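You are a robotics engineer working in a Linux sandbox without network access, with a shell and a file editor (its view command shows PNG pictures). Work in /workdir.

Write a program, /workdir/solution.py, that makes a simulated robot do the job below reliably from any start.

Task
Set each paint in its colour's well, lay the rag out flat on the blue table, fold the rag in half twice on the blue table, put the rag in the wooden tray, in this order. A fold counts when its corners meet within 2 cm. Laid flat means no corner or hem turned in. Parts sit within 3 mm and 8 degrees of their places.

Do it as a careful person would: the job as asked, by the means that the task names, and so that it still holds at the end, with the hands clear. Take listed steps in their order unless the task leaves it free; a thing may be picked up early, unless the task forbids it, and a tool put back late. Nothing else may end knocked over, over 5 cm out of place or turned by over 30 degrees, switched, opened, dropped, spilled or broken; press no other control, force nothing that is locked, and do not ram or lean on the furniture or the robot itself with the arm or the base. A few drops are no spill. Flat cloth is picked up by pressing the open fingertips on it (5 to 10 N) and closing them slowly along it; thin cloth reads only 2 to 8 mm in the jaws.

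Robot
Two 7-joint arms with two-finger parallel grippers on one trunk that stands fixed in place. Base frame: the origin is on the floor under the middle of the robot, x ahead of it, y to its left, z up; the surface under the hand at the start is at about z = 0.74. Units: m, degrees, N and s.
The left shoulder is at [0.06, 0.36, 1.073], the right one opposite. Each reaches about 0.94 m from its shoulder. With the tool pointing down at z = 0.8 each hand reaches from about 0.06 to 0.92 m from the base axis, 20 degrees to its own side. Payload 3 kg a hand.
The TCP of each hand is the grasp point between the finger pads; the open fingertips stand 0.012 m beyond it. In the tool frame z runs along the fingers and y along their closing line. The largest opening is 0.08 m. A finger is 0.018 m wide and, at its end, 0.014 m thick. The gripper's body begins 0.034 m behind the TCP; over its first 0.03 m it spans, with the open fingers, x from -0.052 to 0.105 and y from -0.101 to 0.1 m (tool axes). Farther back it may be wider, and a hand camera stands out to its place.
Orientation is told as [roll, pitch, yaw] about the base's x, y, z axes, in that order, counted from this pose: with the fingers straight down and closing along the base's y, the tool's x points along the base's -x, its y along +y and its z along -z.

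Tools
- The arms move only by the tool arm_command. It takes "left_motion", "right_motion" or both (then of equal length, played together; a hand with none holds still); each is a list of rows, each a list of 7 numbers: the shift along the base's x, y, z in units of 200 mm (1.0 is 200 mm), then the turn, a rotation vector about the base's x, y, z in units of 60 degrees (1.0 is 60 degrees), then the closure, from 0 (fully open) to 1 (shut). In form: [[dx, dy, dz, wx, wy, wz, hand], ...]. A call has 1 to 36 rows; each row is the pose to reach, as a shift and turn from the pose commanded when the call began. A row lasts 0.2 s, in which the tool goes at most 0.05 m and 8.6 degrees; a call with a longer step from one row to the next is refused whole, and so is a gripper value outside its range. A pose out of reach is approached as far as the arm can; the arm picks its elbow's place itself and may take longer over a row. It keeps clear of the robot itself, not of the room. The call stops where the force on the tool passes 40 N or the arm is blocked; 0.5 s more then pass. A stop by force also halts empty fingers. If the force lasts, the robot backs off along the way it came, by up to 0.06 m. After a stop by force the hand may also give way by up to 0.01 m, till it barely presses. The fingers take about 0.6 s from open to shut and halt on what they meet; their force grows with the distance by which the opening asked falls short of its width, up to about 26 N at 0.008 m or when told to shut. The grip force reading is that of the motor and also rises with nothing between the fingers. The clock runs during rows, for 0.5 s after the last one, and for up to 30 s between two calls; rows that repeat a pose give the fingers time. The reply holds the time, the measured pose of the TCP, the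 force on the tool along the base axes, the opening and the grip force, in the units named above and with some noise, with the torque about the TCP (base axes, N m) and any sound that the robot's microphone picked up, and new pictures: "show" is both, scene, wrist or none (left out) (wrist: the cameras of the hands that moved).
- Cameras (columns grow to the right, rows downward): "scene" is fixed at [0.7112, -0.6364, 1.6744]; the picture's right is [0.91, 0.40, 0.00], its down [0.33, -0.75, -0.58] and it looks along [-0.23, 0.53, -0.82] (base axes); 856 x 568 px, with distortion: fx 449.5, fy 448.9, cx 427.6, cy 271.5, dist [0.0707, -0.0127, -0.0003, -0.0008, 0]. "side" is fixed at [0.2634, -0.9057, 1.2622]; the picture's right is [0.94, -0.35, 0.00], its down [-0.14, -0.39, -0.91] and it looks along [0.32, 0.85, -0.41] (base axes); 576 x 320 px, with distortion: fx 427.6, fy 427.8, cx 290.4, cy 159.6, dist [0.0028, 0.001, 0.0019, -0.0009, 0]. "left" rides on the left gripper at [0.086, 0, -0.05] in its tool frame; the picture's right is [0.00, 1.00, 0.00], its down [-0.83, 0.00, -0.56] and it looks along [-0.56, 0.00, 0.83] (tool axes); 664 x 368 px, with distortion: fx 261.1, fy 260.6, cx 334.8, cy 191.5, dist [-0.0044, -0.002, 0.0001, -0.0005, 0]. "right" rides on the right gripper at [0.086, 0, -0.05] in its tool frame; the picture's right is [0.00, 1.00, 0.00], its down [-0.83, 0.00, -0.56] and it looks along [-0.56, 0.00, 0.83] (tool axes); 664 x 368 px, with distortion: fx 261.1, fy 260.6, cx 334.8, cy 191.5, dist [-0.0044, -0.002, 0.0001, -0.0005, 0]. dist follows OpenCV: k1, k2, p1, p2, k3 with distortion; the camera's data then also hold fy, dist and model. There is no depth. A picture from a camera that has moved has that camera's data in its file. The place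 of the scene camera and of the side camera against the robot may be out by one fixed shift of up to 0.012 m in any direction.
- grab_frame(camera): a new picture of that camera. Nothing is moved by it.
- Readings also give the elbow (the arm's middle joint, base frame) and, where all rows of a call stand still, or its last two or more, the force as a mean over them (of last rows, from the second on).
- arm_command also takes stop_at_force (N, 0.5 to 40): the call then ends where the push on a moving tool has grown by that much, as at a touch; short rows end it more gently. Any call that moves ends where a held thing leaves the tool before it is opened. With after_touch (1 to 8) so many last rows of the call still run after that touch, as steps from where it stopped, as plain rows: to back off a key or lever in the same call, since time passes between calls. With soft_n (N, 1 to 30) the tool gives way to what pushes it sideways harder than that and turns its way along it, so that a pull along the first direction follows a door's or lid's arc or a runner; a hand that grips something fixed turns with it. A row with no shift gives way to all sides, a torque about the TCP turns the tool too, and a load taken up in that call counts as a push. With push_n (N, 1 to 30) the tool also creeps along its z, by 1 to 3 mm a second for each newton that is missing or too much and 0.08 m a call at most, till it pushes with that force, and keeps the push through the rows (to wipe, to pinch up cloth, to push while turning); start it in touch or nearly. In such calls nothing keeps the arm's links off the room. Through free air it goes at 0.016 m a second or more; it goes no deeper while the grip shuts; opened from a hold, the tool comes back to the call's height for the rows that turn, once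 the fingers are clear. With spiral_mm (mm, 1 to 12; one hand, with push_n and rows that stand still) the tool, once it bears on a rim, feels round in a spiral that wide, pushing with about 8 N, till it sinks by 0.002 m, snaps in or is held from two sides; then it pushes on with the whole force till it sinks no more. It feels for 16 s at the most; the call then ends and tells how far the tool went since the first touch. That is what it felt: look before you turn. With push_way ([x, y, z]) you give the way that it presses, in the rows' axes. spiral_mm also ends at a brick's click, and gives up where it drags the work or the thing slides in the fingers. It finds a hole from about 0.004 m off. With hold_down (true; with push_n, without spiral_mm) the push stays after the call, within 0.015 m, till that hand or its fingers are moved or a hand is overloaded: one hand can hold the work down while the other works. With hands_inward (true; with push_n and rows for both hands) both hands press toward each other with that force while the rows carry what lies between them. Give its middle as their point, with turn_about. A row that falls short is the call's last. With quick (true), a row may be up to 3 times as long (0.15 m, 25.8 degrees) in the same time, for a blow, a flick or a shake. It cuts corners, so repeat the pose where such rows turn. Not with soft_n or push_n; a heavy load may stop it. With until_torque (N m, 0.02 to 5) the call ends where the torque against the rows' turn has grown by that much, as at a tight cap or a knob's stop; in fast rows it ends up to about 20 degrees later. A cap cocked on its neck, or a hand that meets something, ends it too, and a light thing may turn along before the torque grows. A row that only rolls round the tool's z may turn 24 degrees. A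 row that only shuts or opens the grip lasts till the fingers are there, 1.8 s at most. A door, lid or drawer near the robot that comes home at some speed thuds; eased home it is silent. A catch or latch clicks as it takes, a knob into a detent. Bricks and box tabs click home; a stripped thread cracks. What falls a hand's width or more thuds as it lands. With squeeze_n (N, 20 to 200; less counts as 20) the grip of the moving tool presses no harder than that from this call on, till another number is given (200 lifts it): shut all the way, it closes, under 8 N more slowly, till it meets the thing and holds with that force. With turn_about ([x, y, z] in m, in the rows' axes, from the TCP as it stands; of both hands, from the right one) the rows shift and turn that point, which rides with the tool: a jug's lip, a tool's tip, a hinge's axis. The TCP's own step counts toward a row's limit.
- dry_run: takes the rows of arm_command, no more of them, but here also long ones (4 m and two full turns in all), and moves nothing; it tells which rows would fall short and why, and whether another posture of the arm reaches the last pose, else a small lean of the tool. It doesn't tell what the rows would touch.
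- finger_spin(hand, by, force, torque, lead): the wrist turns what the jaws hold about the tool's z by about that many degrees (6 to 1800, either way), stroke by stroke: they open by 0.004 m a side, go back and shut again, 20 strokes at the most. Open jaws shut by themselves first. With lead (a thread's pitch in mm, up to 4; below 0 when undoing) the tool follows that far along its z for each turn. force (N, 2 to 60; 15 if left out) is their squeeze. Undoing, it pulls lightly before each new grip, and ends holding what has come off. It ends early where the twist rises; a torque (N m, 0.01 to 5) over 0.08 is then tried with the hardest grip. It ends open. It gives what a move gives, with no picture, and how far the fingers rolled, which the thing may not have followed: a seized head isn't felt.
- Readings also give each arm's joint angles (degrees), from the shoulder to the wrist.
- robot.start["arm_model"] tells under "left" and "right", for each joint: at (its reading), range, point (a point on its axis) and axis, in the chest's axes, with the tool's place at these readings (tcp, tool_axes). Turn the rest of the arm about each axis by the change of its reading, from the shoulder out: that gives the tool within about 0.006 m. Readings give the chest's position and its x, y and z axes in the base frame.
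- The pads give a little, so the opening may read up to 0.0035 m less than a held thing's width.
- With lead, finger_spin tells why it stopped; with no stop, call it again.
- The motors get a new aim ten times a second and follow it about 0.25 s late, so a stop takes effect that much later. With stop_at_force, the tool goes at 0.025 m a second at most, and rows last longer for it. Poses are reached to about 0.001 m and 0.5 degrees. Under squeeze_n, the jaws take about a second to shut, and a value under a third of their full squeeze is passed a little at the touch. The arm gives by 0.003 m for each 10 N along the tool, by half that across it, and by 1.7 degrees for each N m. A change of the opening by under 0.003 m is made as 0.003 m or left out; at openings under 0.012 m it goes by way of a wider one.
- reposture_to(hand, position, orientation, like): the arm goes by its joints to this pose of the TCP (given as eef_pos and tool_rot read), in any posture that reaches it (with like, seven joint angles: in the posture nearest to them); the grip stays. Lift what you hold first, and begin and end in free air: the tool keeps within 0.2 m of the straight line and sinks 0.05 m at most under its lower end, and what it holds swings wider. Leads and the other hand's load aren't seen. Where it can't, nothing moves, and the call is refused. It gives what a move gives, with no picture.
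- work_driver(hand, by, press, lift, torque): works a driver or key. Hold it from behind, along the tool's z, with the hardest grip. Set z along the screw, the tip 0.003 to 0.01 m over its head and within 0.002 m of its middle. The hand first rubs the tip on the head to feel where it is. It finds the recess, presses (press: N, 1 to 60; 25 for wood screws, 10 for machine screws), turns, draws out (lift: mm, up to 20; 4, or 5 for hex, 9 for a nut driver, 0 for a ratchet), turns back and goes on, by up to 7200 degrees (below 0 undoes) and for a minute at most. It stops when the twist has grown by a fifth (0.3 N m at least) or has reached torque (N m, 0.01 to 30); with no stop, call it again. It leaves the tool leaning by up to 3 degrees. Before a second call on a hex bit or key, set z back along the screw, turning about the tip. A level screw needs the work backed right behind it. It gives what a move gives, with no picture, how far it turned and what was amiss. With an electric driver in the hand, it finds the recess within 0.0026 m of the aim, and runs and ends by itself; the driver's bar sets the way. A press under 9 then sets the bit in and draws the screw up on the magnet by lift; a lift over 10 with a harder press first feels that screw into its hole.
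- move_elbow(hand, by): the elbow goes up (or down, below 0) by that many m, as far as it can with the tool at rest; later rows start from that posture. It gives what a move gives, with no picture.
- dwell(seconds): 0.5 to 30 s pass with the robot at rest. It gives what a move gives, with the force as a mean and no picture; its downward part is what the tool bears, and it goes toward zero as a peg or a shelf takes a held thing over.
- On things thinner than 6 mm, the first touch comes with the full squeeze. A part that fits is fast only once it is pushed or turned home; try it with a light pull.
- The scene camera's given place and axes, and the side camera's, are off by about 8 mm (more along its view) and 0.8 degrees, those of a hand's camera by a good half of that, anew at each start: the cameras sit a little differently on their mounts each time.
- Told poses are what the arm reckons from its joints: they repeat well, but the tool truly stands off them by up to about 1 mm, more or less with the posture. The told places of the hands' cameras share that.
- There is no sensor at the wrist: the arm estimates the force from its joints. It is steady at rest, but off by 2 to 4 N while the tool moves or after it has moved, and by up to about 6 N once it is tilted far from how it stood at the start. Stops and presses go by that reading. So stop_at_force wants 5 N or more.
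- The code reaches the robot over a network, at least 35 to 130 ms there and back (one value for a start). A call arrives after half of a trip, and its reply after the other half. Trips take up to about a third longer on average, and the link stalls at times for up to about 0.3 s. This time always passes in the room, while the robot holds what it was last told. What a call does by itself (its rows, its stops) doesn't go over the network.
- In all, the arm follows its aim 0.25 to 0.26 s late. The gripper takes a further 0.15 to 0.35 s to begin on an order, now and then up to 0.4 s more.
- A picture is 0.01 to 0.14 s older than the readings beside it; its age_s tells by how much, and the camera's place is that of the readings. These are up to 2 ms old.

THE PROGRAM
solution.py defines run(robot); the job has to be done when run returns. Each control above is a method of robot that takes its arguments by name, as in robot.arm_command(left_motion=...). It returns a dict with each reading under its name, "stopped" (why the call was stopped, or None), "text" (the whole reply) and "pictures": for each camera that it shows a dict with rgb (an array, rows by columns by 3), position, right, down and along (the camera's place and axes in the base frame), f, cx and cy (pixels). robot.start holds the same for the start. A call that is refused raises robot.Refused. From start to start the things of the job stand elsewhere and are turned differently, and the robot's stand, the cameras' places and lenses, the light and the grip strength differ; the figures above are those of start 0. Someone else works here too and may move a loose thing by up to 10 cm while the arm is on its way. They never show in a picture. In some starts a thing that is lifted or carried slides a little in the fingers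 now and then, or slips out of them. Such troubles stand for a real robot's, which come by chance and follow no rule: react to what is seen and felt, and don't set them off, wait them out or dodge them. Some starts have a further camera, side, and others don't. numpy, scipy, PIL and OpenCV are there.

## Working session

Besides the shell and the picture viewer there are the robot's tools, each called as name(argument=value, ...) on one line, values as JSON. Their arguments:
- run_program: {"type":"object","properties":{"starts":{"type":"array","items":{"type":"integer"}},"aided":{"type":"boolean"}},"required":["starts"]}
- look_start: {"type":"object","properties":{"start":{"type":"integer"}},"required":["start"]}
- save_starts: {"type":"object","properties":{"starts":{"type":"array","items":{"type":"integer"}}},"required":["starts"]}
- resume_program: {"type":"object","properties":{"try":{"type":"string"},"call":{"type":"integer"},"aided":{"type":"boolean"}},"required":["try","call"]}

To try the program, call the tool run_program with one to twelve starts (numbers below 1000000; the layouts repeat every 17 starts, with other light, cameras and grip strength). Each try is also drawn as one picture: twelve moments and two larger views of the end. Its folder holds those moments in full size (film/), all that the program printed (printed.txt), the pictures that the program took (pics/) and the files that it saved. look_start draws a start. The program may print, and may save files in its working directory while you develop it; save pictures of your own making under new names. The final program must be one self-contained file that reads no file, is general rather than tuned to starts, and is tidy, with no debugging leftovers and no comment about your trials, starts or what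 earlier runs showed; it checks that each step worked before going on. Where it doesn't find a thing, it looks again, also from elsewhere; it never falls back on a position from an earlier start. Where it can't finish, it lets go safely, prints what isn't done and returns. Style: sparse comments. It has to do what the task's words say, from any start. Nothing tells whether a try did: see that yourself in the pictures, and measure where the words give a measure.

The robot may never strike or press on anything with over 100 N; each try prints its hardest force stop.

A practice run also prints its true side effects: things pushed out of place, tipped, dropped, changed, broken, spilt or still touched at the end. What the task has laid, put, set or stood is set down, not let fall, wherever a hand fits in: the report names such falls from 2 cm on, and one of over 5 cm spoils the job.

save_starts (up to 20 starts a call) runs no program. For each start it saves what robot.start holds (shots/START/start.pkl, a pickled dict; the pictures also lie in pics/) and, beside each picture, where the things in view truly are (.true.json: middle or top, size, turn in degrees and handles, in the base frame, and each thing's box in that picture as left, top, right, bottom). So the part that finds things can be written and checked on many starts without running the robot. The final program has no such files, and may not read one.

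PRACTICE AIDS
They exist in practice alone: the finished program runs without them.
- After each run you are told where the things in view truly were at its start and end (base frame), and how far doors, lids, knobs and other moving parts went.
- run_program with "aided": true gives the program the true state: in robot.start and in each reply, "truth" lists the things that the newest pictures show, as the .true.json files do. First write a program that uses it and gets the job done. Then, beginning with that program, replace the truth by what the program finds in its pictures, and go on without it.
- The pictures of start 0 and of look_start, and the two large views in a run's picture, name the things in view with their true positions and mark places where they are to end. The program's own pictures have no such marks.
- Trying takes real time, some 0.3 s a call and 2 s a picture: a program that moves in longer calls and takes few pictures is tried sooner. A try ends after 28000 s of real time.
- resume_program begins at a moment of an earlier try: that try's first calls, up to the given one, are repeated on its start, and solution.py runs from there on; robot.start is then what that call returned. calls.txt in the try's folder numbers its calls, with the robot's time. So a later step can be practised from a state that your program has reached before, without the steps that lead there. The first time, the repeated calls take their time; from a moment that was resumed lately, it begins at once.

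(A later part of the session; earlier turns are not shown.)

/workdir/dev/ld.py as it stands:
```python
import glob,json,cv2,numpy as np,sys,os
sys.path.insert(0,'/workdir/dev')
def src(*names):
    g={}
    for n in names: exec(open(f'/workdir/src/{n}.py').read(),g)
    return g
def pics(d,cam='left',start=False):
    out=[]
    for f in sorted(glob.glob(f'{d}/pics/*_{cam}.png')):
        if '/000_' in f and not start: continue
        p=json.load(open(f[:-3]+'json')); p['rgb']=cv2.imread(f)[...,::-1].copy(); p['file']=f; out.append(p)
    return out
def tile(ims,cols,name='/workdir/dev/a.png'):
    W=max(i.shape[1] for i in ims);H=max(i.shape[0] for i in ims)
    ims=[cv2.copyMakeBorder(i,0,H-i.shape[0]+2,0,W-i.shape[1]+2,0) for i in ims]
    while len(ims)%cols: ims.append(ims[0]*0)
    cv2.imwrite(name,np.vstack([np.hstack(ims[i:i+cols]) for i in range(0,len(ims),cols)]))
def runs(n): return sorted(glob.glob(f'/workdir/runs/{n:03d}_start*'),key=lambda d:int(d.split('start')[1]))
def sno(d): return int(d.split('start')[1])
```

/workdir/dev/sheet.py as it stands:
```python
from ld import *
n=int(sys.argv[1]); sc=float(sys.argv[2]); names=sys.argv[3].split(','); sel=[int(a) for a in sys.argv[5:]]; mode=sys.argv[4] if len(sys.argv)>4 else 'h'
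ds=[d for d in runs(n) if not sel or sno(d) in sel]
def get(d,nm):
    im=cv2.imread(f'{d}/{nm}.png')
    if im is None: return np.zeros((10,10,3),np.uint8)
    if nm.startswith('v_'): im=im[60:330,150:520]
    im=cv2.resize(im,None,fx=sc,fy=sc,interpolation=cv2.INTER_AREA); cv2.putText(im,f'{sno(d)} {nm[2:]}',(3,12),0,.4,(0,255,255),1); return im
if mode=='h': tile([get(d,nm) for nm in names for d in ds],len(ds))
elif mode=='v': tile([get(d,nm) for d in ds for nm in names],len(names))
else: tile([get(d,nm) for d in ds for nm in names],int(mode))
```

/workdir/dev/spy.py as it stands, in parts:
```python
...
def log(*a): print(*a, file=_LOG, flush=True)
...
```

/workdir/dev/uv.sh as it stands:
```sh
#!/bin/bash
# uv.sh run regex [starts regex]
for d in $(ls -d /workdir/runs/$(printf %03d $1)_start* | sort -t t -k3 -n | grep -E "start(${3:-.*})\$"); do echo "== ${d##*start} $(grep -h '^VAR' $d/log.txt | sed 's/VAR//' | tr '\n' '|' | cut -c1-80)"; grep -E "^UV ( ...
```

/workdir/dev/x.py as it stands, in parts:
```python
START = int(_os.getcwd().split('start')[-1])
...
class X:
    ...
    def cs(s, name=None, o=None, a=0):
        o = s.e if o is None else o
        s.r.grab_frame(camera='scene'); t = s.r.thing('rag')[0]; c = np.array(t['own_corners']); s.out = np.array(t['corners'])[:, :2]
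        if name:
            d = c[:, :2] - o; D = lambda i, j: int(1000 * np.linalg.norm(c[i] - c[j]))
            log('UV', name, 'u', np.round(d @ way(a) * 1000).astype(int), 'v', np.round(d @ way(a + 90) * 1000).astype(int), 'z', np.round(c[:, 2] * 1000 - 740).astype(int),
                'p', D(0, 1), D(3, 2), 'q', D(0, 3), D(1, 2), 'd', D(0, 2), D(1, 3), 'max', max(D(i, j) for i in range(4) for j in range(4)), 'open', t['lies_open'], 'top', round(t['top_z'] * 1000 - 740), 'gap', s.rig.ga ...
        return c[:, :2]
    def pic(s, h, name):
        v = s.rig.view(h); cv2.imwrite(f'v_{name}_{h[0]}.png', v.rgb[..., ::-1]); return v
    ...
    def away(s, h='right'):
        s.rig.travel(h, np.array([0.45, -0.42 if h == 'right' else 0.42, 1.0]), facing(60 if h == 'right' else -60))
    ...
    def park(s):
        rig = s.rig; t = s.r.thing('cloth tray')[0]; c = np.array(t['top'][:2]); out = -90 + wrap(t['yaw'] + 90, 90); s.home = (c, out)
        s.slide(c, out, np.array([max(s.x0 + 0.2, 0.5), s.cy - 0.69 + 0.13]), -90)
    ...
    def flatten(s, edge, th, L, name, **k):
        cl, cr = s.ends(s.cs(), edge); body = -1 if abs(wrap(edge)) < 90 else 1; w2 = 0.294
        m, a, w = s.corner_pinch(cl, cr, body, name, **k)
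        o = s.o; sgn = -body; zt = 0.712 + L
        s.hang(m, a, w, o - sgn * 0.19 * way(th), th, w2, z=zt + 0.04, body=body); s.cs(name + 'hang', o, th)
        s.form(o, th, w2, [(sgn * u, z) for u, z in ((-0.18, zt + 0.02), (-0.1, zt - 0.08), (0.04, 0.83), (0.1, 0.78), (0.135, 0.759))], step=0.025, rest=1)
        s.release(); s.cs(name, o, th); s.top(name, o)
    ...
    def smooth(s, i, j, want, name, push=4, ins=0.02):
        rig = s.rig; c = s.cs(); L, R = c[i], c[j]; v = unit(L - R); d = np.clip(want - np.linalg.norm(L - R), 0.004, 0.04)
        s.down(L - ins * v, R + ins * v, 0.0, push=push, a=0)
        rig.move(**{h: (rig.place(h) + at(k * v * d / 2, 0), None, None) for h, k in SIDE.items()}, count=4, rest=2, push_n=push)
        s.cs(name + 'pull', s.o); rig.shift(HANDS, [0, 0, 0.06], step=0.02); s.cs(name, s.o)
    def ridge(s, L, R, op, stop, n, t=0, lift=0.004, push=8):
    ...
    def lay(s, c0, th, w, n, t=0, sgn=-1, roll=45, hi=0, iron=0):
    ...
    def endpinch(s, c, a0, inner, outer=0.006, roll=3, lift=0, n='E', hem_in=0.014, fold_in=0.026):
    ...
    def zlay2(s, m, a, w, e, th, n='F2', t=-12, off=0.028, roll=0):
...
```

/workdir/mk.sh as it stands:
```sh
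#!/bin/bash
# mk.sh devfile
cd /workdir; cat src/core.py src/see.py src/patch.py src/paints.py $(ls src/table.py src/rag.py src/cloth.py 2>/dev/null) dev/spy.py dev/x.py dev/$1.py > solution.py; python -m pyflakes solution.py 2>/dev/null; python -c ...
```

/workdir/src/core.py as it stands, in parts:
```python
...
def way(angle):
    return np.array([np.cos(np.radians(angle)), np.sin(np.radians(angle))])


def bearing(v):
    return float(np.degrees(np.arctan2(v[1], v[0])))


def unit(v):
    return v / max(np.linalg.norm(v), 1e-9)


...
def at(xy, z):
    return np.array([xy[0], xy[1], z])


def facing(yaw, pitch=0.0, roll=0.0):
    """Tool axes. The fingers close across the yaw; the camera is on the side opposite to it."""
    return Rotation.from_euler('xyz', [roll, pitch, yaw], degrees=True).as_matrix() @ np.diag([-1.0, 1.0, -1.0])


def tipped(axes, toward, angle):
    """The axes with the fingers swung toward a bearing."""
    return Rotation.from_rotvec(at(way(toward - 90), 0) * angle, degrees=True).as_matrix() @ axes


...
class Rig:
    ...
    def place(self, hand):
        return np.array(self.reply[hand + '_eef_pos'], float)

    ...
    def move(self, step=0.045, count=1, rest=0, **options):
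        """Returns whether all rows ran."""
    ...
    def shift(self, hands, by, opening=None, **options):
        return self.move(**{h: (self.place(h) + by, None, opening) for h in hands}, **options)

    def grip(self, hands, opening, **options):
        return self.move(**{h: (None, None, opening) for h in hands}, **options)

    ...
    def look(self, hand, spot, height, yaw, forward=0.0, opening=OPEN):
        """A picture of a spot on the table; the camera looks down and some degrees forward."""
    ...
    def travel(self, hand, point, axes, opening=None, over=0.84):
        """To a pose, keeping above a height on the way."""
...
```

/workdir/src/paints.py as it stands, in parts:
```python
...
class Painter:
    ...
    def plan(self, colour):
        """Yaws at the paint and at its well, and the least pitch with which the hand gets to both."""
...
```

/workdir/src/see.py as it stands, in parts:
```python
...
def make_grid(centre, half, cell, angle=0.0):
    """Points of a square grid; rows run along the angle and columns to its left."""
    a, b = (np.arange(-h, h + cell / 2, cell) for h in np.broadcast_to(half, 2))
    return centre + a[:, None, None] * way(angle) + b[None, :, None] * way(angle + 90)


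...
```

```bash
cd /workdir; cat >> dev/x.py <<'E'
    def push_to(s, p, yaw, q, turn=0, h='right', op=0.06, push=4):
        rig = s.rig; rig.travel(h, at(p, 0.785), facing(yaw), op); rig.move(**{h: (at(p, 0.745), None, None)}, stop_at_force=5)
        rig.move(**{h: (at(q, rig.place(h)[2] - 0.0005), facing(yaw + turn), None)}, step=0.012, rest=1, push_n=push); rig.shift([h], [0, 0, 0.06], step=0.02)
    def face(s, y, roll=45, h='right', n='T'):
        rig = s.rig; ax = tipped(facing(90 if h == 'right' else -90), 0, roll); z = ax[:, 2]; c = np.array([np.cos(np.radians(roll)), 0, np.sin(np.radians(roll))])
        pose = lambda dx, dz, g: (np.array([s.x0 + dx, y, 0.74 + dz]) + c * g / 2 - 0.012 * z, ax, g)
        rig.travel(h, pose(-0.05, 0.06, 0.06)[0], ax, 0.06); rig.move(**{h: [pose(-0.05, -0.022, 0.06), pose(-0.012, -0.022, 0.06)]}, step=0.015, rest=1); s.pic(h, n + '0'); s.cs(n + 'under')
        rig.move(**{h: [pose(-0.008, -0.004, 0.04), pose(-0.006, 0.003, 0.02)]}, count=3, rest=1); s.pic(h, n + 'g')
        rig.grip([h], 0, rest=1, squeeze_n=26); s.pic(h, n + '1'); s.cs(n + 'shut')
    def totray(s, T, L, h='right', n='T', roll=45, end=36, z=0.785, lead=0):
        rig = s.rig; p = rig.place(h); A = lambda r: tipped(facing(90 + lead), lead, r); A0 = lambda r: tipped(facing(90), 0, r)
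        rig.move(**{h: [(p + [0.005, 0, 0.05], A0(roll), None), (p + [0.03, 0, L * 0.75], A0(roll / 2), None), (p + [0.08, 0, L + 0.06], A0(0), None)]}, step=0.02, rest=1); s.cs(n + 'hang'); s.pic(h, n + 'hang')
        H = (L + 0.02) / 2; F = lambda P: [(at(T + u * way(lead), zz), A(r), None) for u, zz, r in P]
        rig.move(**{h: F([(H, 0.745 + L + 0.06, 0)])}, step=0.025, rest=2)
        rig.move(**{h: F([(H, 0.745 + L + 0.012, 5), (H - 0.35 * L, 0.745 + 0.88 * L, 20), (H - 0.7 * L, 0.745 + 0.55 * L, end), (-H + 0.03, z, end)])}, step=0.015, rest=1); s.cs(n + 'in', T); s.pic(h, n + 'in')
        rig.grip([h], 0.04, count=2, rest=1); rig.shift([h], at(-0.018 * way(lead), 0.004), step=0.01); rig.shift([h], [0, 0, 0.08], step=0.02); s.cs(n, T)
        v = rig.look('right', T, 0.3, 20); cv2.imwrite(f't_{n}.png', v.plan(make_grid(T, 0.21, 0.001), 0.748)[0][::-1, ::-1, ::-1])
E
cat > dev/q9.py <<'E'

def run(robot):
    x = X(robot); rig = x.rig; k = [0, 7, 10, 11, 13, 14].index(START % 17) * 2 + START // 17 % 2
    x.away('left'); x.park(); T = np.array([max(x.x0 + 0.2, 0.5), x.cy - 0.56])
    x.flatten(0, 0, 0.32, 'A')
    x.smooth(3, 1, 0.456, 'S1'); V = k % 4; G = k // 4
    x.smooth(0, 2, [0.450, 0.458, 0.450, 0.450][V], 'S2')
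    if V > 1: x.smooth(3, 1, [0.462, 0.470][V - 2], 'S3')
    th = 58 if V < 2 else -58; log('VAR', V, G)
    c = x.cs('S', x.o); L, R = (c[0] + c[3]) / 2, (c[1] + c[2]) / 2; v = unit(L - R)
    w = x.ridge(L - 0.016 * v, R + 0.016 * v, 0.059, 0.024, 'F1', lift=0.002)
    c = x.lay(x.o - [0, 0.02], th, w, 'F1', roll=25)
    m, a, w = x.endpinch(c, -32 * np.sign(th), 0.045, lift=0, fold_in=0.022)
    c = x.zlay2(m, a, w, x.o - [0.09, 0], 0, roll=0, off=0.026)
    x.away('left'); c = x.cs(); mid = x.out.mean(0); y = -0.1; C = c.mean(0)
    if G < 2:
        near = np.sort(c[:, 0])[:2].mean(); p = np.array([near + 0.06, mid[1]])
        x.push_to(p, 0, np.array([x.x0 - 0.034 + 0.06, y])); c = x.cs('slid'); C = c.mean(0); y = x.out.mean(0)[1]
        if G == 1: y = C[1] + 0.035 * np.sign(y - C[1])
    else:
        b = bearing(mid - C); p = C + 0.085 * way(b)
        x.push_to(p, b, np.array([x.x0 - 0.042 + 0.085, y]), -b); c = x.cs('slid'); y = c.mean(0)[1]
    x.face(y); x.totray(T, 0.14 if G < 2 else 0.195, lead=0 if G < 2 else 45)
E
./mk.sh q9; python dev/dry.py 045_start40 0 24 27 14 2>&1 | tail -5
```

```text
0 ok 158
24 ok 172
27 ok 158
14 ok 172
```

run_program(starts=[0,17,7,24,10,27,11,28,13,30,14,31], aided=true)

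```text
start 0: the program ran to its end; ended at 210 s after 158 calls; force stops 0; side effects: cloth tray was pushed out of place; picture: runs/049_start0/film.png
truly, at the start (base frame, m): enamel palette middle [0.623, 0.586, 0.745], turned 150.0 degrees; paint pan middle [0.438, 0.526, 0.751], turned -86.0 degrees; paint pan middle [0.444, 0.433, 0.751], turned -81.0 degrees; paint pan middle [0.431, 0.619, 0.751], turned -91.0 degrees; paint pan middle [0.434, 0.572, 0.751], turned -81.0 degrees; paint pan middle [0.441, 0.48, 0.751], turned -91.0 degrees; rag middle [0.567, 0.194, 0.751], its own corners [[0.426, 0.294, 0.741], [0.43, 0.12, 0.744], [0.711, 0.072, 0.741], [0.704, 0.285, 0.741]], 58% lying open; blue table top [0.695, 0.19, 0.74], turned 90.0 degrees; cloth tray top [0.554, -0.078, 0.745], turned -62.0 degrees; wooden tray middle [0.554, -0.078, 0.755], turned -62.0 degrees; grey paint tray middle [0.438, 0.526, 0.745], turned -86.0 degrees
truly, at the end (base frame, m): enamel palette middle [0.623, 0.586, 0.745], turned 150.0 degrees; paint pan middle [0.438, 0.526, 0.751], turned -86.0 degrees; paint pan middle [0.444, 0.433, 0.751], turned -81.0 degrees; paint pan middle [0.431, 0.619, 0.751], turned -91.0 degrees; paint pan middle [0.434, 0.572, 0.751], turned -81.0 degrees; paint pan middle [0.441, 0.48, 0.751], turned -91.0 degrees; rag middle [0.551, -0.378, 0.753], its own corners [[0.485, -0.312, 0.765], [0.469, -0.32, 0.771], [0.464, -0.325, 0.746], [0.474, -0.311, 0.769]], 26% lying open; blue table top [0.695, 0.19, 0.74], turned 90.0 degrees; cloth tray top [0.555, -0.368, 0.745], turned -90.0 degrees; wooden tray middle [0.555, -0.368, 0.755], turned -90.0 degrees; grey paint tray middle [0.438, 0.526, 0.745],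 turned -86.0 degrees

start 17: the program ran to its end; ended at 208 s after 158 calls; force stops 0; side effects: cloth tray was pushed out of place; picture: runs/049_start17/film.png
truly, at the start (base frame, m): enamel palette middle [0.623, 0.586, 0.745], turned 150.0 degrees; paint pan middle [0.438, 0.526, 0.751], turned -86.0 degrees; paint pan middle [0.445, 0.433, 0.751], turned -81.0 degrees; paint pan middle [0.431, 0.619, 0.751], turned -91.0 degrees; paint pan middle [0.435, 0.572, 0.751], turned -81.0 degrees; paint pan middle [0.441, 0.48, 0.751], turned -91.0 degrees; rag middle [0.567, 0.194, 0.751], its own corners [[0.426, 0.294, 0.741], [0.43, 0.12, 0.744], [0.711, 0.071, 0.741], [0.704, 0.285, 0.741]], 58% lying open; blue table top [0.695, 0.19, 0.74], turned 90.0 degrees; cloth tray top [0.554, -0.078, 0.745], turned -62.0 degrees; wooden tray middle [0.554, -0.078, 0.755], turned -62.0 degrees; grey paint tray middle [0.438, 0.526, 0.745], turned -86.0 degrees
truly, at the end (base frame, m): enamel palette middle [0.623, 0.586, 0.745], turned 150.0 degrees; paint pan middle [0.438, 0.526, 0.751], turned -86.0 degrees; paint pan middle [0.445, 0.433, 0.751], turned -81.0 degrees; paint pan middle [0.431, 0.619, 0.751], turned -91.0 degrees; paint pan middle [0.435, 0.572, 0.751], turned -81.0 degrees; paint pan middle [0.441, 0.48, 0.751], turned -91.0 degrees; rag middle [0.558, -0.379, 0.76], its own corners [[0.505, -0.329, 0.761], [0.468, -0.352, 0.77], [0.515, -0.366, 0.746], [0.507, -0.322, 0.746]], 25% lying open; blue table top [0.695, 0.19, 0.74], turned 90.0 degrees; cloth tray top [0.555, -0.369, 0.745], turned -90.0 degrees; wooden tray middle [0.555, -0.369, 0.755], turned -90.0 degrees; grey paint tray middle [0.438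, 0.526, 0.745], turned -86.0 degrees

start 7: the program ran to its end; ended at 233 s after 172 calls; force stops 0; side effects: cloth tray was pushed out of place; picture: runs/049_start7/film.png
truly, at the start (base frame, m): enamel palette middle [0.63, 0.363, 0.745], turned -29.0 degrees; paint pan middle [0.429, 0.368, 0.751], turned -81.0 degrees; paint pan middle [0.444, 0.276, 0.751], turned -76.0 degrees; paint pan middle [0.414, 0.459, 0.751], turned -86.0 degrees; paint pan middle [0.422, 0.413, 0.751], turned -76.0 degrees; paint pan middle [0.437, 0.322, 0.751], turned -86.0 degrees; rag middle [0.567, 0.094, 0.751], its own corners [[0.426, 0.194, 0.741], [0.43, 0.019, 0.744], [0.714, -0.027, 0.741], [0.704, 0.186, 0.741]], 58% lying open; blue table top [0.695, 0.09, 0.74], turned 90.0 degrees; cloth tray top [0.587, -0.158, 0.745], turned -114.0 degrees; grey paint tray middle [0.429, 0.368, 0.745], turned -81.0 degrees; wooden tray middle [0.587, -0.158, 0.755], turned -114.0 degrees
truly, at the end (base frame, m): enamel palette middle [0.63, 0.363, 0.745], turned -29.0 degrees; paint pan middle [0.429, 0.368, 0.751], turned -81.0 degrees; paint pan middle [0.444, 0.276, 0.751], turned -76.0 degrees; paint pan middle [0.414, 0.459, 0.751], turned -86.0 degrees; paint pan middle [0.422, 0.413, 0.751], turned -76.0 degrees; paint pan middle [0.437, 0.322, 0.751], turned -86.0 degrees; rag middle [0.566, -0.459, 0.758], its own corners [[0.483, -0.5, 0.746], [0.489, -0.507, 0.746], [0.472, -0.522, 0.748], [0.545, -0.428, 0.746]], 27% lying open; blue table top [0.695, 0.09, 0.74], turned 90.0 degrees; cloth tray top [0.555, -0.469, 0.745], turned -90.0 degrees; wooden tray middle [0.555, -0.469, 0.755], turned -90.0 degrees; grey paint tray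 middle [0.429, 0.368, 0.745], turned -81.0 degrees

start 24: the program ran to its end; ended at 243 s after 172 calls; force stops 0; side effects: cloth tray was pushed out of place; picture: runs/049_start24/film.png
truly, at the start (base frame, m): enamel palette middle [0.63, 0.363, 0.745], turned -29.0 degrees; paint pan middle [0.429, 0.368, 0.751], turned -81.0 degrees; paint pan middle [0.444, 0.276, 0.751], turned -76.0 degrees; paint pan middle [0.414, 0.459, 0.751], turned -86.0 degrees; paint pan middle [0.421, 0.414, 0.751], turned -76.0 degrees; paint pan middle [0.437, 0.322, 0.751], turned -86.0 degrees; rag middle [0.567, 0.094, 0.751], its own corners [[0.426, 0.194, 0.741], [0.43, 0.02, 0.744], [0.714, -0.027, 0.741], [0.704, 0.186, 0.741]], 58% lying open; blue table top [0.695, 0.09, 0.74], turned 90.0 degrees; cloth tray top [0.587, -0.157, 0.745], turned -114.0 degrees; grey paint tray middle [0.429, 0.368, 0.745], turned -81.0 degrees; wooden tray middle [0.587, -0.157, 0.755], turned -114.0 degrees
truly, at the end (base frame, m): enamel palette middle [0.63, 0.363, 0.745], turned -29.0 degrees; paint pan middle [0.429, 0.368, 0.751], turned -81.0 degrees; paint pan middle [0.444, 0.276, 0.751], turned -76.0 degrees; paint pan middle [0.414, 0.459, 0.751], turned -86.0 degrees; paint pan middle [0.421, 0.414, 0.751], turned -76.0 degrees; paint pan middle [0.437, 0.322, 0.751], turned -86.0 degrees; rag middle [0.554, -0.469, 0.755], its own corners [[0.48, -0.506, 0.746], [0.488, -0.541, 0.752], [0.478, -0.54, 0.747], [0.506, -0.543, 0.746]], 27% lying open; blue table top [0.695, 0.09, 0.74], turned 90.0 degrees; cloth tray top [0.555, -0.469, 0.745], turned -90.0 degrees; wooden tray middle [0.555, -0.469, 0.755], turned -90.0 degrees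; grey paint tray middle [0.429, 0.368, 0.745], turned -81.0 degrees

start 10: the program crashed; ended at 33 s after 22 calls; force stops 0; side effects: cloth tray was pushed out of place; paint cloth is still touched; picture: runs/049_start10/film.png
truly, at the start (base frame, m): enamel palette middle [0.577, 0.557, 0.745], turned 84.0 degrees; paint pan middle [0.419, 0.531, 0.751], turned -83.0 degrees; paint pan middle [0.43, 0.439, 0.751], turned -78.0 degrees; paint pan middle [0.408, 0.623, 0.751], turned -88.0 degrees; paint pan middle [0.414, 0.577, 0.751], turned -78.0 degrees; paint pan middle [0.425, 0.485, 0.751], turned -88.0 degrees; rag middle [0.567, 0.244, 0.75], its own corners [[0.426, 0.344, 0.741], [0.429, 0.17, 0.744], [0.714, 0.123, 0.741], [0.704, 0.335, 0.741]], 59% lying open; blue table top [0.695, 0.24, 0.74], turned 90.0 degrees; cloth tray top [0.636, -0.047, 0.745], turned -86.0 degrees; wooden tray middle [0.636, -0.047, 0.755], turned -86.0 degrees; grey paint tray middle [0.419, 0.531, 0.745], turned -83.0 degrees
truly, at the end (base frame, m): enamel palette middle [0.577, 0.557, 0.745], turned 84.0 degrees; paint pan middle [0.419, 0.531, 0.751], turned -83.0 degrees; paint pan middle [0.43, 0.439, 0.751], turned -78.0 degrees; paint pan middle [0.408, 0.623, 0.751], turned -88.0 degrees; paint pan middle [0.414, 0.577, 0.751], turned -78.0 degrees; paint pan middle [0.425, 0.485, 0.751], turned -88.0 degrees; rag middle [0.573, 0.244, 0.75], its own corners [[0.425, 0.341, 0.741], [0.427, 0.172, 0.744], [0.73, 0.122, 0.741], [0.687, 0.332, 0.741]], 62% lying open; blue table top [0.695, 0.24, 0.74], turned 90.0 degrees; cloth tray top [0.554, -0.318, 0.745], turned -90.0 degrees; grey paint tray middle [0.419, 0.531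, 0.745], turned -83.0 degrees
Traceback (most recent call last):
  File "solution.py", line 811, in run
    x.flatten(0, 0, 0.32, 'A')
    ~~~~~~~~~^^^^^^^^^^^^^^^^^
  File "solution.py", line 650, in flatten
    m, a, w = s.corner_pinch(cl, cr, body, name, **k)
              ~~~~~~~~~~~~~~^^^^^^^^^^^^^^^^^^^^^^^^^
  File "solution.py", line 630, in corner_pinch
    if min(rig.gap(h) for h in HANDS) < 0.001: raise Trouble('empty')
                                               ^^^^^^^^^^^^^^^^^^^^^^
<run_path>.Trouble: empty

start 27: the program crashed; ended at 34 s after 22 calls; force stops 0; side effects: cloth tray was pushed out of place; paint cloth is still touched; picture: runs/049_start27/film.png
truly, at the start (base frame, m): enamel palette middle [0.577, 0.557, 0.745], turned 84.0 degrees; paint pan middle [0.419, 0.531, 0.751], turned -83.0 degrees; paint pan middle [0.43, 0.439, 0.751], turned -78.0 degrees; paint pan middle [0.408, 0.624, 0.751], turned -88.0 degrees; paint pan middle [0.414, 0.578, 0.751], turned -78.0 degrees; paint pan middle [0.425, 0.485, 0.751], turned -88.0 degrees; rag middle [0.567, 0.244, 0.75], its own corners [[0.425, 0.344, 0.741], [0.429, 0.17, 0.744], [0.714, 0.123, 0.741], [0.704, 0.336, 0.741]], 59% lying open; blue table top [0.695, 0.24, 0.74], turned 90.0 degrees; cloth tray top [0.636, -0.047, 0.745], turned -86.0 degrees; wooden tray middle [0.636, -0.047, 0.755], turned -86.0 degrees; grey paint tray middle [0.419, 0.531, 0.745], turned -83.0 degrees
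truly, at the end (base frame, m): enamel palette middle [0.577, 0.557, 0.745], turned 84.0 degrees; paint pan middle [0.419, 0.531, 0.751], turned -83.0 degrees; paint pan middle [0.43, 0.439, 0.751], turned -78.0 degrees; paint pan middle [0.408, 0.624, 0.751], turned -88.0 degrees; paint pan middle [0.414, 0.578, 0.751], turned -78.0 degrees; paint pan middle [0.425, 0.485, 0.751], turned -88.0 degrees; rag middle [0.573, 0.245, 0.75], its own corners [[0.425, 0.34, 0.741], [0.428, 0.171, 0.744], [0.723, 0.121, 0.741], [0.688, 0.332, 0.741]], 61% lying open; blue table top [0.695, 0.24, 0.74], turned 90.0 degrees; cloth tray top [0.553, -0.318, 0.745], turned -90.0 degrees; grey paint tray middle [0.419, 0.531, 0.745], turned -83.0 degrees
Traceback (most recent call last):
  File "solution.py", line 811, in run
    x.flatten(0, 0, 0.32, 'A')
    ~~~~~~~~~^^^^^^^^^^^^^^^^^
  File "solution.py", line 650, in flatten
    m, a, w = s.corner_pinch(cl, cr, body, name, **k)
              ~~~~~~~~~~~~~~^^^^^^^^^^^^^^^^^^^^^^^^^
  File "solution.py", line 630, in corner_pinch
    if min(rig.gap(h) for h in HANDS) < 0.001: raise Trouble('empty')
                                               ^^^^^^^^^^^^^^^^^^^^^^
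<run_path>.Trouble: empty

start 11: the program ran to its end; ended at 225 s after 172 calls; force stops 0; side effects: cloth tray was pushed out of place; picture: runs/049_start11/film.png
truly, at the start (base frame, m): enamel palette middle [0.632, 0.472, 0.745], turned -14.0 degrees; paint pan middle [0.429, 0.47, 0.751], turned -98.0 degrees; paint pan middle [0.416, 0.378, 0.751], turned -93.0 degrees; paint pan middle [0.442, 0.562, 0.751], turned -103.0 degrees; paint pan middle [0.435, 0.516, 0.751], turned -93.0 degrees; paint pan middle [0.423, 0.424, 0.751], turned -103.0 degrees; rag middle [0.567, 0.144, 0.75], its own corners [[0.425, 0.244, 0.741], [0.429, 0.07, 0.744], [0.714, 0.023, 0.741], [0.704, 0.236, 0.741]], 59% lying open; blue table top [0.695, 0.14, 0.74], turned 90.0 degrees; cloth tray top [0.485, -0.171, 0.745], turned -91.0 degrees; wooden tray middle [0.485, -0.171, 0.755], turned -91.0 degrees; grey paint tray middle [0.429, 0.47, 0.745], turned -98.0 degrees
truly, at the end (base frame, m): enamel palette middle [0.632, 0.472, 0.745], turned -14.0 degrees; paint pan middle [0.429, 0.47, 0.751], turned -98.0 degrees; paint pan middle [0.416, 0.378, 0.751], turned -93.0 degrees; paint pan middle [0.442, 0.562, 0.751], turned -103.0 degrees; paint pan middle [0.435, 0.516, 0.751], turned -93.0 degrees; paint pan middle [0.423, 0.424, 0.751], turned -103.0 degrees; rag middle [0.556, -0.397, 0.759], its own corners [[0.462, -0.438, 0.749], [0.47, -0.446, 0.758], [0.465, -0.446, 0.758], [0.485, -0.458, 0.755]], 24% lying open; blue table top [0.695, 0.14, 0.74], turned 90.0 degrees; cloth tray top [0.556, -0.42, 0.745], turned -90.0 degrees; wooden tray middle [0.556, -0.42, 0.755], turned -90.0 degrees; grey paint tray middle [0.429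, 0.47, 0.745], turned -98.0 degrees

start 28: the program ran to its end; ended at 239 s after 172 calls; force stops 0; side effects: cloth tray was pushed out of place; picture: runs/049_start28/film.png
truly, at the start (base frame, m): enamel palette middle [0.632, 0.472, 0.745], turned -14.0 degrees; paint pan middle [0.429, 0.47, 0.751], turned -98.0 degrees; paint pan middle [0.416, 0.378, 0.751], turned -93.0 degrees; paint pan middle [0.442, 0.562, 0.751], turned -103.0 degrees; paint pan middle [0.435, 0.516, 0.751], turned -93.0 degrees; paint pan middle [0.423, 0.424, 0.751], turned -103.0 degrees; rag middle [0.567, 0.144, 0.75], its own corners [[0.425, 0.244, 0.741], [0.429, 0.07, 0.744], [0.714, 0.023, 0.741], [0.704, 0.236, 0.741]], 59% lying open; blue table top [0.695, 0.14, 0.74], turned 90.0 degrees; cloth tray top [0.485, -0.171, 0.745], turned -91.0 degrees; wooden tray middle [0.485, -0.171, 0.755], turned -91.0 degrees; grey paint tray middle [0.429, 0.47, 0.745], turned -98.0 degrees
truly, at the end (base frame, m): enamel palette middle [0.632, 0.472, 0.745], turned -14.0 degrees; paint pan middle [0.429, 0.47, 0.751], turned -98.0 degrees; paint pan middle [0.416, 0.378, 0.751], turned -93.0 degrees; paint pan middle [0.442, 0.562, 0.751], turned -103.0 degrees; paint pan middle [0.435, 0.516, 0.751], turned -93.0 degrees; paint pan middle [0.423, 0.424, 0.751], turned -103.0 degrees; rag middle [0.565, -0.402, 0.762], its own corners [[0.47, -0.44, 0.748], [0.474, -0.438, 0.756], [0.48, -0.448, 0.756], [0.49, -0.447, 0.746]], 18% lying open; blue table top [0.695, 0.14, 0.74], turned 90.0 degrees; cloth tray top [0.557, -0.419, 0.745], turned -90.0 degrees; wooden tray middle [0.557, -0.419, 0.755], turned -90.0 degrees; grey paint tray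 middle [0.429, 0.47, 0.745], turned -98.0 degrees

start 13: the program ran to its end; ended at 216 s after 158 calls; force stops 1, the hardest at 40 N; side effects: cloth tray was pushed out of place; picture: runs/049_start13/film.png
truly, at the start (base frame, m): enamel palette middle [0.621, 0.31, 0.745], turned 88.0 degrees; paint pan middle [0.469, 0.42, 0.751], turned -76.0 degrees; paint pan middle [0.491, 0.33, 0.751], turned -71.0 degrees; paint pan middle [0.448, 0.511, 0.751], turned -81.0 degrees; paint pan middle [0.458, 0.466, 0.751], turned -71.0 degrees; paint pan middle [0.48, 0.375, 0.751], turned -81.0 degrees; rag middle [0.567, 0.094, 0.75], its own corners [[0.426, 0.194, 0.741], [0.429, 0.02, 0.744], [0.714, -0.027, 0.741], [0.704, 0.185, 0.741]], 59% lying open; blue table top [0.695, 0.09, 0.74], turned 90.0 degrees; cloth tray top [0.642, -0.185, 0.745], turned -96.0 degrees; wooden tray middle [0.642, -0.185, 0.755], turned -96.0 degrees; grey paint tray middle [0.469, 0.42, 0.745], turned -76.0 degrees
truly, at the end (base frame, m): enamel palette middle [0.621, 0.31, 0.745], turned 88.0 degrees; paint pan middle [0.469, 0.42, 0.751], turned -76.0 degrees; paint pan middle [0.491, 0.33, 0.751], turned -71.0 degrees; paint pan middle [0.448, 0.511, 0.751], turned -81.0 degrees; paint pan middle [0.458, 0.466, 0.751], turned -71.0 degrees; paint pan middle [0.48, 0.375, 0.751], turned -81.0 degrees; rag middle [0.542, -0.498, 0.755], its own corners [[0.497, -0.555, 0.746], [0.467, -0.548, 0.766], [0.458, -0.549, 0.756], [0.46, -0.546, 0.748]], 28% lying open; blue table top [0.695, 0.09, 0.74], turned 90.0 degrees; cloth tray top [0.556, -0.469, 0.745], turned -90.0 degrees; wooden tray middle [0.556, -0.469, 0.755], turned -90.0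 degrees; grey paint tray middle [0.469, 0.42, 0.745], turned -76.0 degrees

start 30: the program ran to its end; ended at 206 s after 158 calls; force stops 1, the hardest at 40 N; side effects: cloth tray was pushed out of place; picture: runs/049_start30/film.png
truly, at the start (base frame, m): enamel palette middle [0.62, 0.31, 0.745], turned 88.0 degrees; paint pan middle [0.469, 0.421, 0.751], turned -76.0 degrees; paint pan middle [0.491, 0.33, 0.751], turned -71.0 degrees; paint pan middle [0.447, 0.511, 0.751], turned -81.0 degrees; paint pan middle [0.458, 0.466, 0.751], turned -71.0 degrees; paint pan middle [0.48, 0.375, 0.751], turned -81.0 degrees; rag middle [0.567, 0.094, 0.75], its own corners [[0.425, 0.194, 0.741], [0.429, 0.02, 0.744], [0.714, -0.027, 0.741], [0.704, 0.185, 0.741]], 59% lying open; blue table top [0.695, 0.09, 0.74], turned 90.0 degrees; cloth tray top [0.642, -0.185, 0.745], turned -96.0 degrees; wooden tray middle [0.642, -0.185, 0.755], turned -96.0 degrees; grey paint tray middle [0.469, 0.421, 0.745], turned -76.0 degrees
truly, at the end (base frame, m): enamel palette middle [0.62, 0.31, 0.745], turned 88.0 degrees; paint pan middle [0.469, 0.421, 0.751], turned -76.0 degrees; paint pan middle [0.491, 0.33, 0.751], turned -71.0 degrees; paint pan middle [0.447, 0.511, 0.751], turned -81.0 degrees; paint pan middle [0.458, 0.466, 0.751], turned -71.0 degrees; paint pan middle [0.48, 0.375, 0.751], turned -81.0 degrees; rag middle [0.538, -0.482, 0.755], its own corners [[0.465, -0.567, 0.748], [0.461, -0.543, 0.753], [0.456, -0.541, 0.746], [0.47, -0.555, 0.754]], 26% lying open; blue table top [0.695, 0.09, 0.74], turned 90.0 degrees; cloth tray top [0.555, -0.468, 0.745], turned -90.0 degrees; wooden tray middle [0.555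, -0.468, 0.755], turned -90.0 degrees; grey paint tray middle [0.469, 0.421, 0.745], turned -76.0 degrees

start 14: the program crashed; ended at 33 s after 22 calls; force stops 0; side effects: cloth tray was pushed out of place; paint cloth is still touched; picture: runs/049_start14/film.png
truly, at the start (base frame, m): enamel palette middle [0.63, 0.506, 0.745], turned 105.0 degrees; paint pan middle [0.443, 0.534, 0.751], turned -98.0 degrees; paint pan middle [0.429, 0.442, 0.751], turned -93.0 degrees; paint pan middle [0.456, 0.626, 0.751], turned -103.0 degrees; paint pan middle [0.449, 0.58, 0.751], turned -93.0 degrees; paint pan middle [0.436, 0.488, 0.751], turned -103.0 degrees; rag middle [0.567, 0.245, 0.752], its own corners [[0.426, 0.344, 0.741], [0.43, 0.169, 0.744], [0.705, 0.124, 0.741], [0.703, 0.336, 0.741]], 57% lying open; blue table top [0.695, 0.24, 0.74], turned 90.0 degrees; cloth tray top [0.544, 0.02, 0.745], turned -88.0 degrees; wooden tray middle [0.544, 0.02, 0.755], turned -88.0 degrees; grey paint tray middle [0.443, 0.534, 0.745], turned -98.0 degrees
truly, at the end (base frame, m): enamel palette middle [0.63, 0.506, 0.745], turned 105.0 degrees; paint pan middle [0.443, 0.534, 0.751], turned -98.0 degrees; paint pan middle [0.429, 0.442, 0.751], turned -93.0 degrees; paint pan middle [0.456, 0.626, 0.751], turned -103.0 degrees; paint pan middle [0.449, 0.58, 0.751], turned -93.0 degrees; paint pan middle [0.436, 0.488, 0.751], turned -103.0 degrees; rag middle [0.573, 0.245, 0.75], its own corners [[0.425, 0.341, 0.741], [0.427, 0.171, 0.744], [0.729, 0.122, 0.741], [0.686, 0.334, 0.741]], 62% lying open; blue table top [0.695, 0.24, 0.74], turned 90.0 degrees; cloth tray top [0.554, -0.318, 0.745], turned -90.0 degrees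; grey paint tray middle [0.443, 0.534, 0.745], turned -98.0 degrees; green parts tray middle [0.675, 0.46, 0.395], turned -90.0 degrees; pink pen tray middle [0.695, 0.0, 0.398], turned -90.0 degrees
Traceback (most recent call last):
  File "solution.py", line 811, in run
    x.flatten(0, 0, 0.32, 'A')
    ~~~~~~~~~^^^^^^^^^^^^^^^^^
  File "solution.py", line 650, in flatten
    m, a, w = s.corner_pinch(cl, cr, body, name, **k)
              ~~~~~~~~~~~~~~^^^^^^^^^^^^^^^^^^^^^^^^^
  File "solution.py", line 630, in corner_pinch
    if min(rig.gap(h) for h in HANDS) < 0.001: raise Trouble('empty')
                                               ^^^^^^^^^^^^^^^^^^^^^^
<run_path>.Trouble: empty

start 31: the program crashed; ended at 34 s after 22 calls; force stops 0; side effects: cloth tray was pushed out of place; paint cloth is still touched; picture: runs/049_start31/film.png
truly, at the start (base frame, m): enamel palette middle [0.63, 0.506, 0.745], turned 105.0 degrees; paint pan middle [0.443, 0.533, 0.751], turned -98.0 degrees; paint pan middle [0.429, 0.442, 0.751], turned -93.0 degrees; paint pan middle [0.456, 0.625, 0.751], turned -103.0 degrees; paint pan middle [0.45, 0.579, 0.751], turned -93.0 degrees; paint pan middle [0.436, 0.488, 0.751], turned -103.0 degrees; rag middle [0.567, 0.244, 0.752], its own corners [[0.426, 0.344, 0.741], [0.43, 0.169, 0.744], [0.705, 0.124, 0.741], [0.703, 0.335, 0.741]], 57% lying open; blue table top [0.695, 0.24, 0.74], turned 90.0 degrees; cloth tray top [0.544, 0.019, 0.745], turned -88.0 degrees; wooden tray middle [0.544, 0.019, 0.755], turned -88.0 degrees; grey paint tray middle [0.443, 0.533, 0.745], turned -98.0 degrees
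truly, at the end (base frame, m): enamel palette middle [0.63, 0.506, 0.745], turned 105.0 degrees; paint pan middle [0.443, 0.533, 0.751], turned -98.0 degrees; paint pan middle [0.429, 0.442, 0.751], turned -93.0 degrees; paint pan middle [0.456, 0.625, 0.751], turned -103.0 degrees; paint pan middle [0.45, 0.579, 0.751], turned -93.0 degrees; paint pan middle [0.436, 0.488, 0.751], turned -103.0 degrees; rag middle [0.573, 0.245, 0.75], its own corners [[0.425, 0.34, 0.741], [0.427, 0.171, 0.744], [0.728, 0.121, 0.741], [0.687, 0.334, 0.744]], 61% lying open; blue table top [0.695, 0.24, 0.74], turned 90.0 degrees; cloth tray top [0.554, -0.318, 0.745], turned -90.0 degrees; grey paint tray middle [0.443, 0.533, 0.745], turned -98.0 degrees
Traceback (most recent call last):
  File "solution.py", line 811, in run
    x.flatten(0, 0, 0.32, 'A')
    ~~~~~~~~~^^^^^^^^^^^^^^^^^
  File "solution.py", line 650, in flatten
    m, a, w = s.corner_pinch(cl, cr, body, name, **k)
              ~~~~~~~~~~~~~~^^^^^^^^^^^^^^^^^^^^^^^^^
  File "solution.py", line 630, in corner_pinch
    if min(rig.gap(h) for h in HANDS) < 0.001: raise Trouble('empty')
                                               ^^^^^^^^^^^^^^^^^^^^^^
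<run_path>.Trouble: empty
```

```bash
cd /workdir/dev; ./uv.sh 49 'F1|F2|slid|T'; python sheet.py 49 0.5 t_F1,t_F2,t_T 9
```

```text
== 0  0 0|
F1 u [71 74 73 73] v [162 -156 -160 157] z [5 1 2 4] max 321 top 16 gap 262 262
F2 u [16 -5 4 0] v [62 62 83 63] z [15 5 9 26] max 26 top 28 gap 435 442
slid u [-104 -122 -113 -121] v [-55 -59 -37 -60] z [3 2 7 8] max 24 top 27 gap 797 602
T u [-70 -86 -91 -81] v [58 50 45 59] z [25 31 6 29] max 31 top 44 gap 797 403
== 7  2 0|
F1 u [69 76 74 75] v [163 -156 -162 157] z [5 1 3 2] max 325 top 16 gap 265 255
 TEXT left row 2 (row 2: the arm would meet the other arm; short by 0.011 m and 0.0 degrees)
F2 u [-19 8 -3 25] v [-61 -69 -70 -86] z [1 1 5 11] max 51 top 35 gap 437 439
slid u [-111 -107 -109 -82] v [-133 -139 -140 -158] z [-23 -8 -10 11] max 51 top 35 gap 797 589
T u [-72 -66 -83 -10] v [-30 -37 -52 42] z [6 6 8 6] max 119 top 41 gap 797 0.04
== 10 
== 11  2 1|
F1 u [71 76 73 73] v [164 -155 -160 158] z [6 1 3 4] max 324 top 17 gap 255 255
F2 u [-14 8 5 15] v [-69 -72 -72 -82] z [1 3 7 12] max 33 top 44 gap 437 441
slid u [-116 -112 -114 -100] v [-166 -168 -168 -180] z [-20 -3 -3 12] max 38 top 44 gap 797 601
T u [-93 -85 -90 -70] v [-18 -26 -26 -38] z [9 18 18 15] max 31 top 45 gap 797 403
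== 13  0 2|
F1 u [51 73 74 88] v [172 -145 -165 147] z [5 1 2 1] max 337 top 17 gap 255 255
F2 u [-7 4 -6 -5] v [39 74 87 85] z [12 4 4 5] max 48 top 35 gap 443 445
slid u [-109 -122 -136 -136] v [-102 -64 -60 -61] z [10 2 -8 -1] max 53 top 33 gap 0.08 599
T u [-58 -88 -97 -95] v [-85 -78 -79 -76] z [6 26 16 8] max 40 top 37 gap 0.08 395
== 14 
== 17  1 0|
F1 u [55 34 74 89] v [163 -158 -170 133] z [1 1 1 12] max 332 top 26 gap 263 255
F2 u [19 -25 16 6] v [50 34 115 87] z [4 2 5 12] max 90 top 26 gap 437 0.044
slid u [-90 -132 -93 -103] v [-84 -100 -19 -46] z [4 -9 5 12] max 90 top 25 gap 798 591
T u [-50 -87 -40 -48] v [41 18 4 48] z [21 30 6 6] max 54 top 53 gap 798 398
== 24  3 0|
F1 u [68 76 76 75] v [162 -156 -162 158] z [5 1 3 2] max 324 top 16 gap 254 264
F2 u [-14 -3 -9 14] v [-65 -71 -73 -84] z [1 4 2 13] max 35 top 27 gap 442 442
slid u [-112 -112 -113 -94] v [-136 -140 -142 -156] z [-14 -6 -11 12] max 37 top 27 gap 799 0.06
T u [-75 -67 -77 -49] v [-36 -71 -70 -73] z [6 12 7 6] max 45 top 35 gap 799 396
== 27 
== 28  3 1|
F1 u [71 76 78 73] v [163 -155 -158 161] z [5 1 2 4] max 321 top 17 gap 257 265
 TEXT left row 3 (row 3: the arm would meet the other arm; short by 0.013 m and 0.0 degrees)
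F2 u [-9 -2 1 10] v [-70 -67 -72 -73] z [1 4 10 2] max 19 top 29 gap 441 437
slid u [-114 -112 -113 -103] v [-178 -175 -181 -181] z [-12 -3 5 2] max 18 top 29 gap 0.08 597
T u [-85 -81 -75 -65] v [-20 -18 -28 -27] z [8 16 16 6] max 21 top 53 gap 0.08 398
== 30  1 2|
F1 u [74 74 76 74] v [163 -156 -160 157] z [5 1 2 5] max 322 top 17 gap 263 266
F2 u [2 2 2 -5] v [73 72 78 60] z [7 4 1 33] max 37 top 36 gap 439 436
slid u [-136 -126 -130 -128] v [-87 -67 -63 -85] z [-1 -2 -5 8] max 25 top 33 gap 799 594
T u [-90 -94 -99 -85] v [-97 -73 -71 -85] z [8 13 6 14] max 27 top 36 gap 799 403
== 31 [ WARN:0@0.027] global loadsave.cpp:275 findDecoder imread_('/workdir/runs/049_start10/t_F1.png'): can't open/read file: check file path/integrity
[ WARN:0@0.028] global loadsave.cpp:275 findDecoder imread_('/workdir/runs/049_start10/t_F2.png'): can't open/read file: check file path/integrity
[ WARN:0@0.028] global loadsave.cpp:275 findDecoder imread_('/workdir/runs/049_start10/t_T.png'): can't open/read file: check file path/integrity
[ WARN:0@0.044] global loadsave.cpp:275 findDecoder imread_('/workdir/runs/049_start14/t_F1.png'): can't open/read file: check file path/integrity
[ WARN:0@0.044] global loadsave.cpp:275 findDecoder imread_('/workdir/runs/049_start14/t_F2.png'): can't open/read file: check file path/integrity
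[ WARN:0@0.044] global loadsave.cpp:275 findDecoder imread_('/workdir/runs/049_start14/t_T.png'): can't open/read file: check file path/integrity
[ WARN:0@0.061] global loadsave.cpp:275 findDecoder imread_('/workdir/runs/049_start27/t_F1.png'): can't open/read file: check file path/integrity
[ WARN:0@0.061] global loadsave.cpp:275 findDecoder imread_('/workdir/runs/049_start27/t_F2.png'): can't open/read file: check file path/integrity
[ WARN:0@0.061] global loadsave.cpp:275 findDecoder imread_('/workdir/runs/049_start27/t_T.png'): can't open/read file: check file path/integrity
[ WARN:0@0.077] global loadsave.cpp:275 findDecoder imread_('/workdir/runs/049_start31/t_F1.png'): can't open/read file: check file path/integrity
[ WARN:0@0.077] global loadsave.cpp:275 findDecoder imread_('/workdir/runs/049_start31/t_F2.png'): can't open/read file: check file path/integrity
[ WARN:0@0.077] global loadsave.cpp:275 findDecoder imread_('/workdir/runs/049_start31/t_T.png'): can't open/read file: check file path/integrity
```

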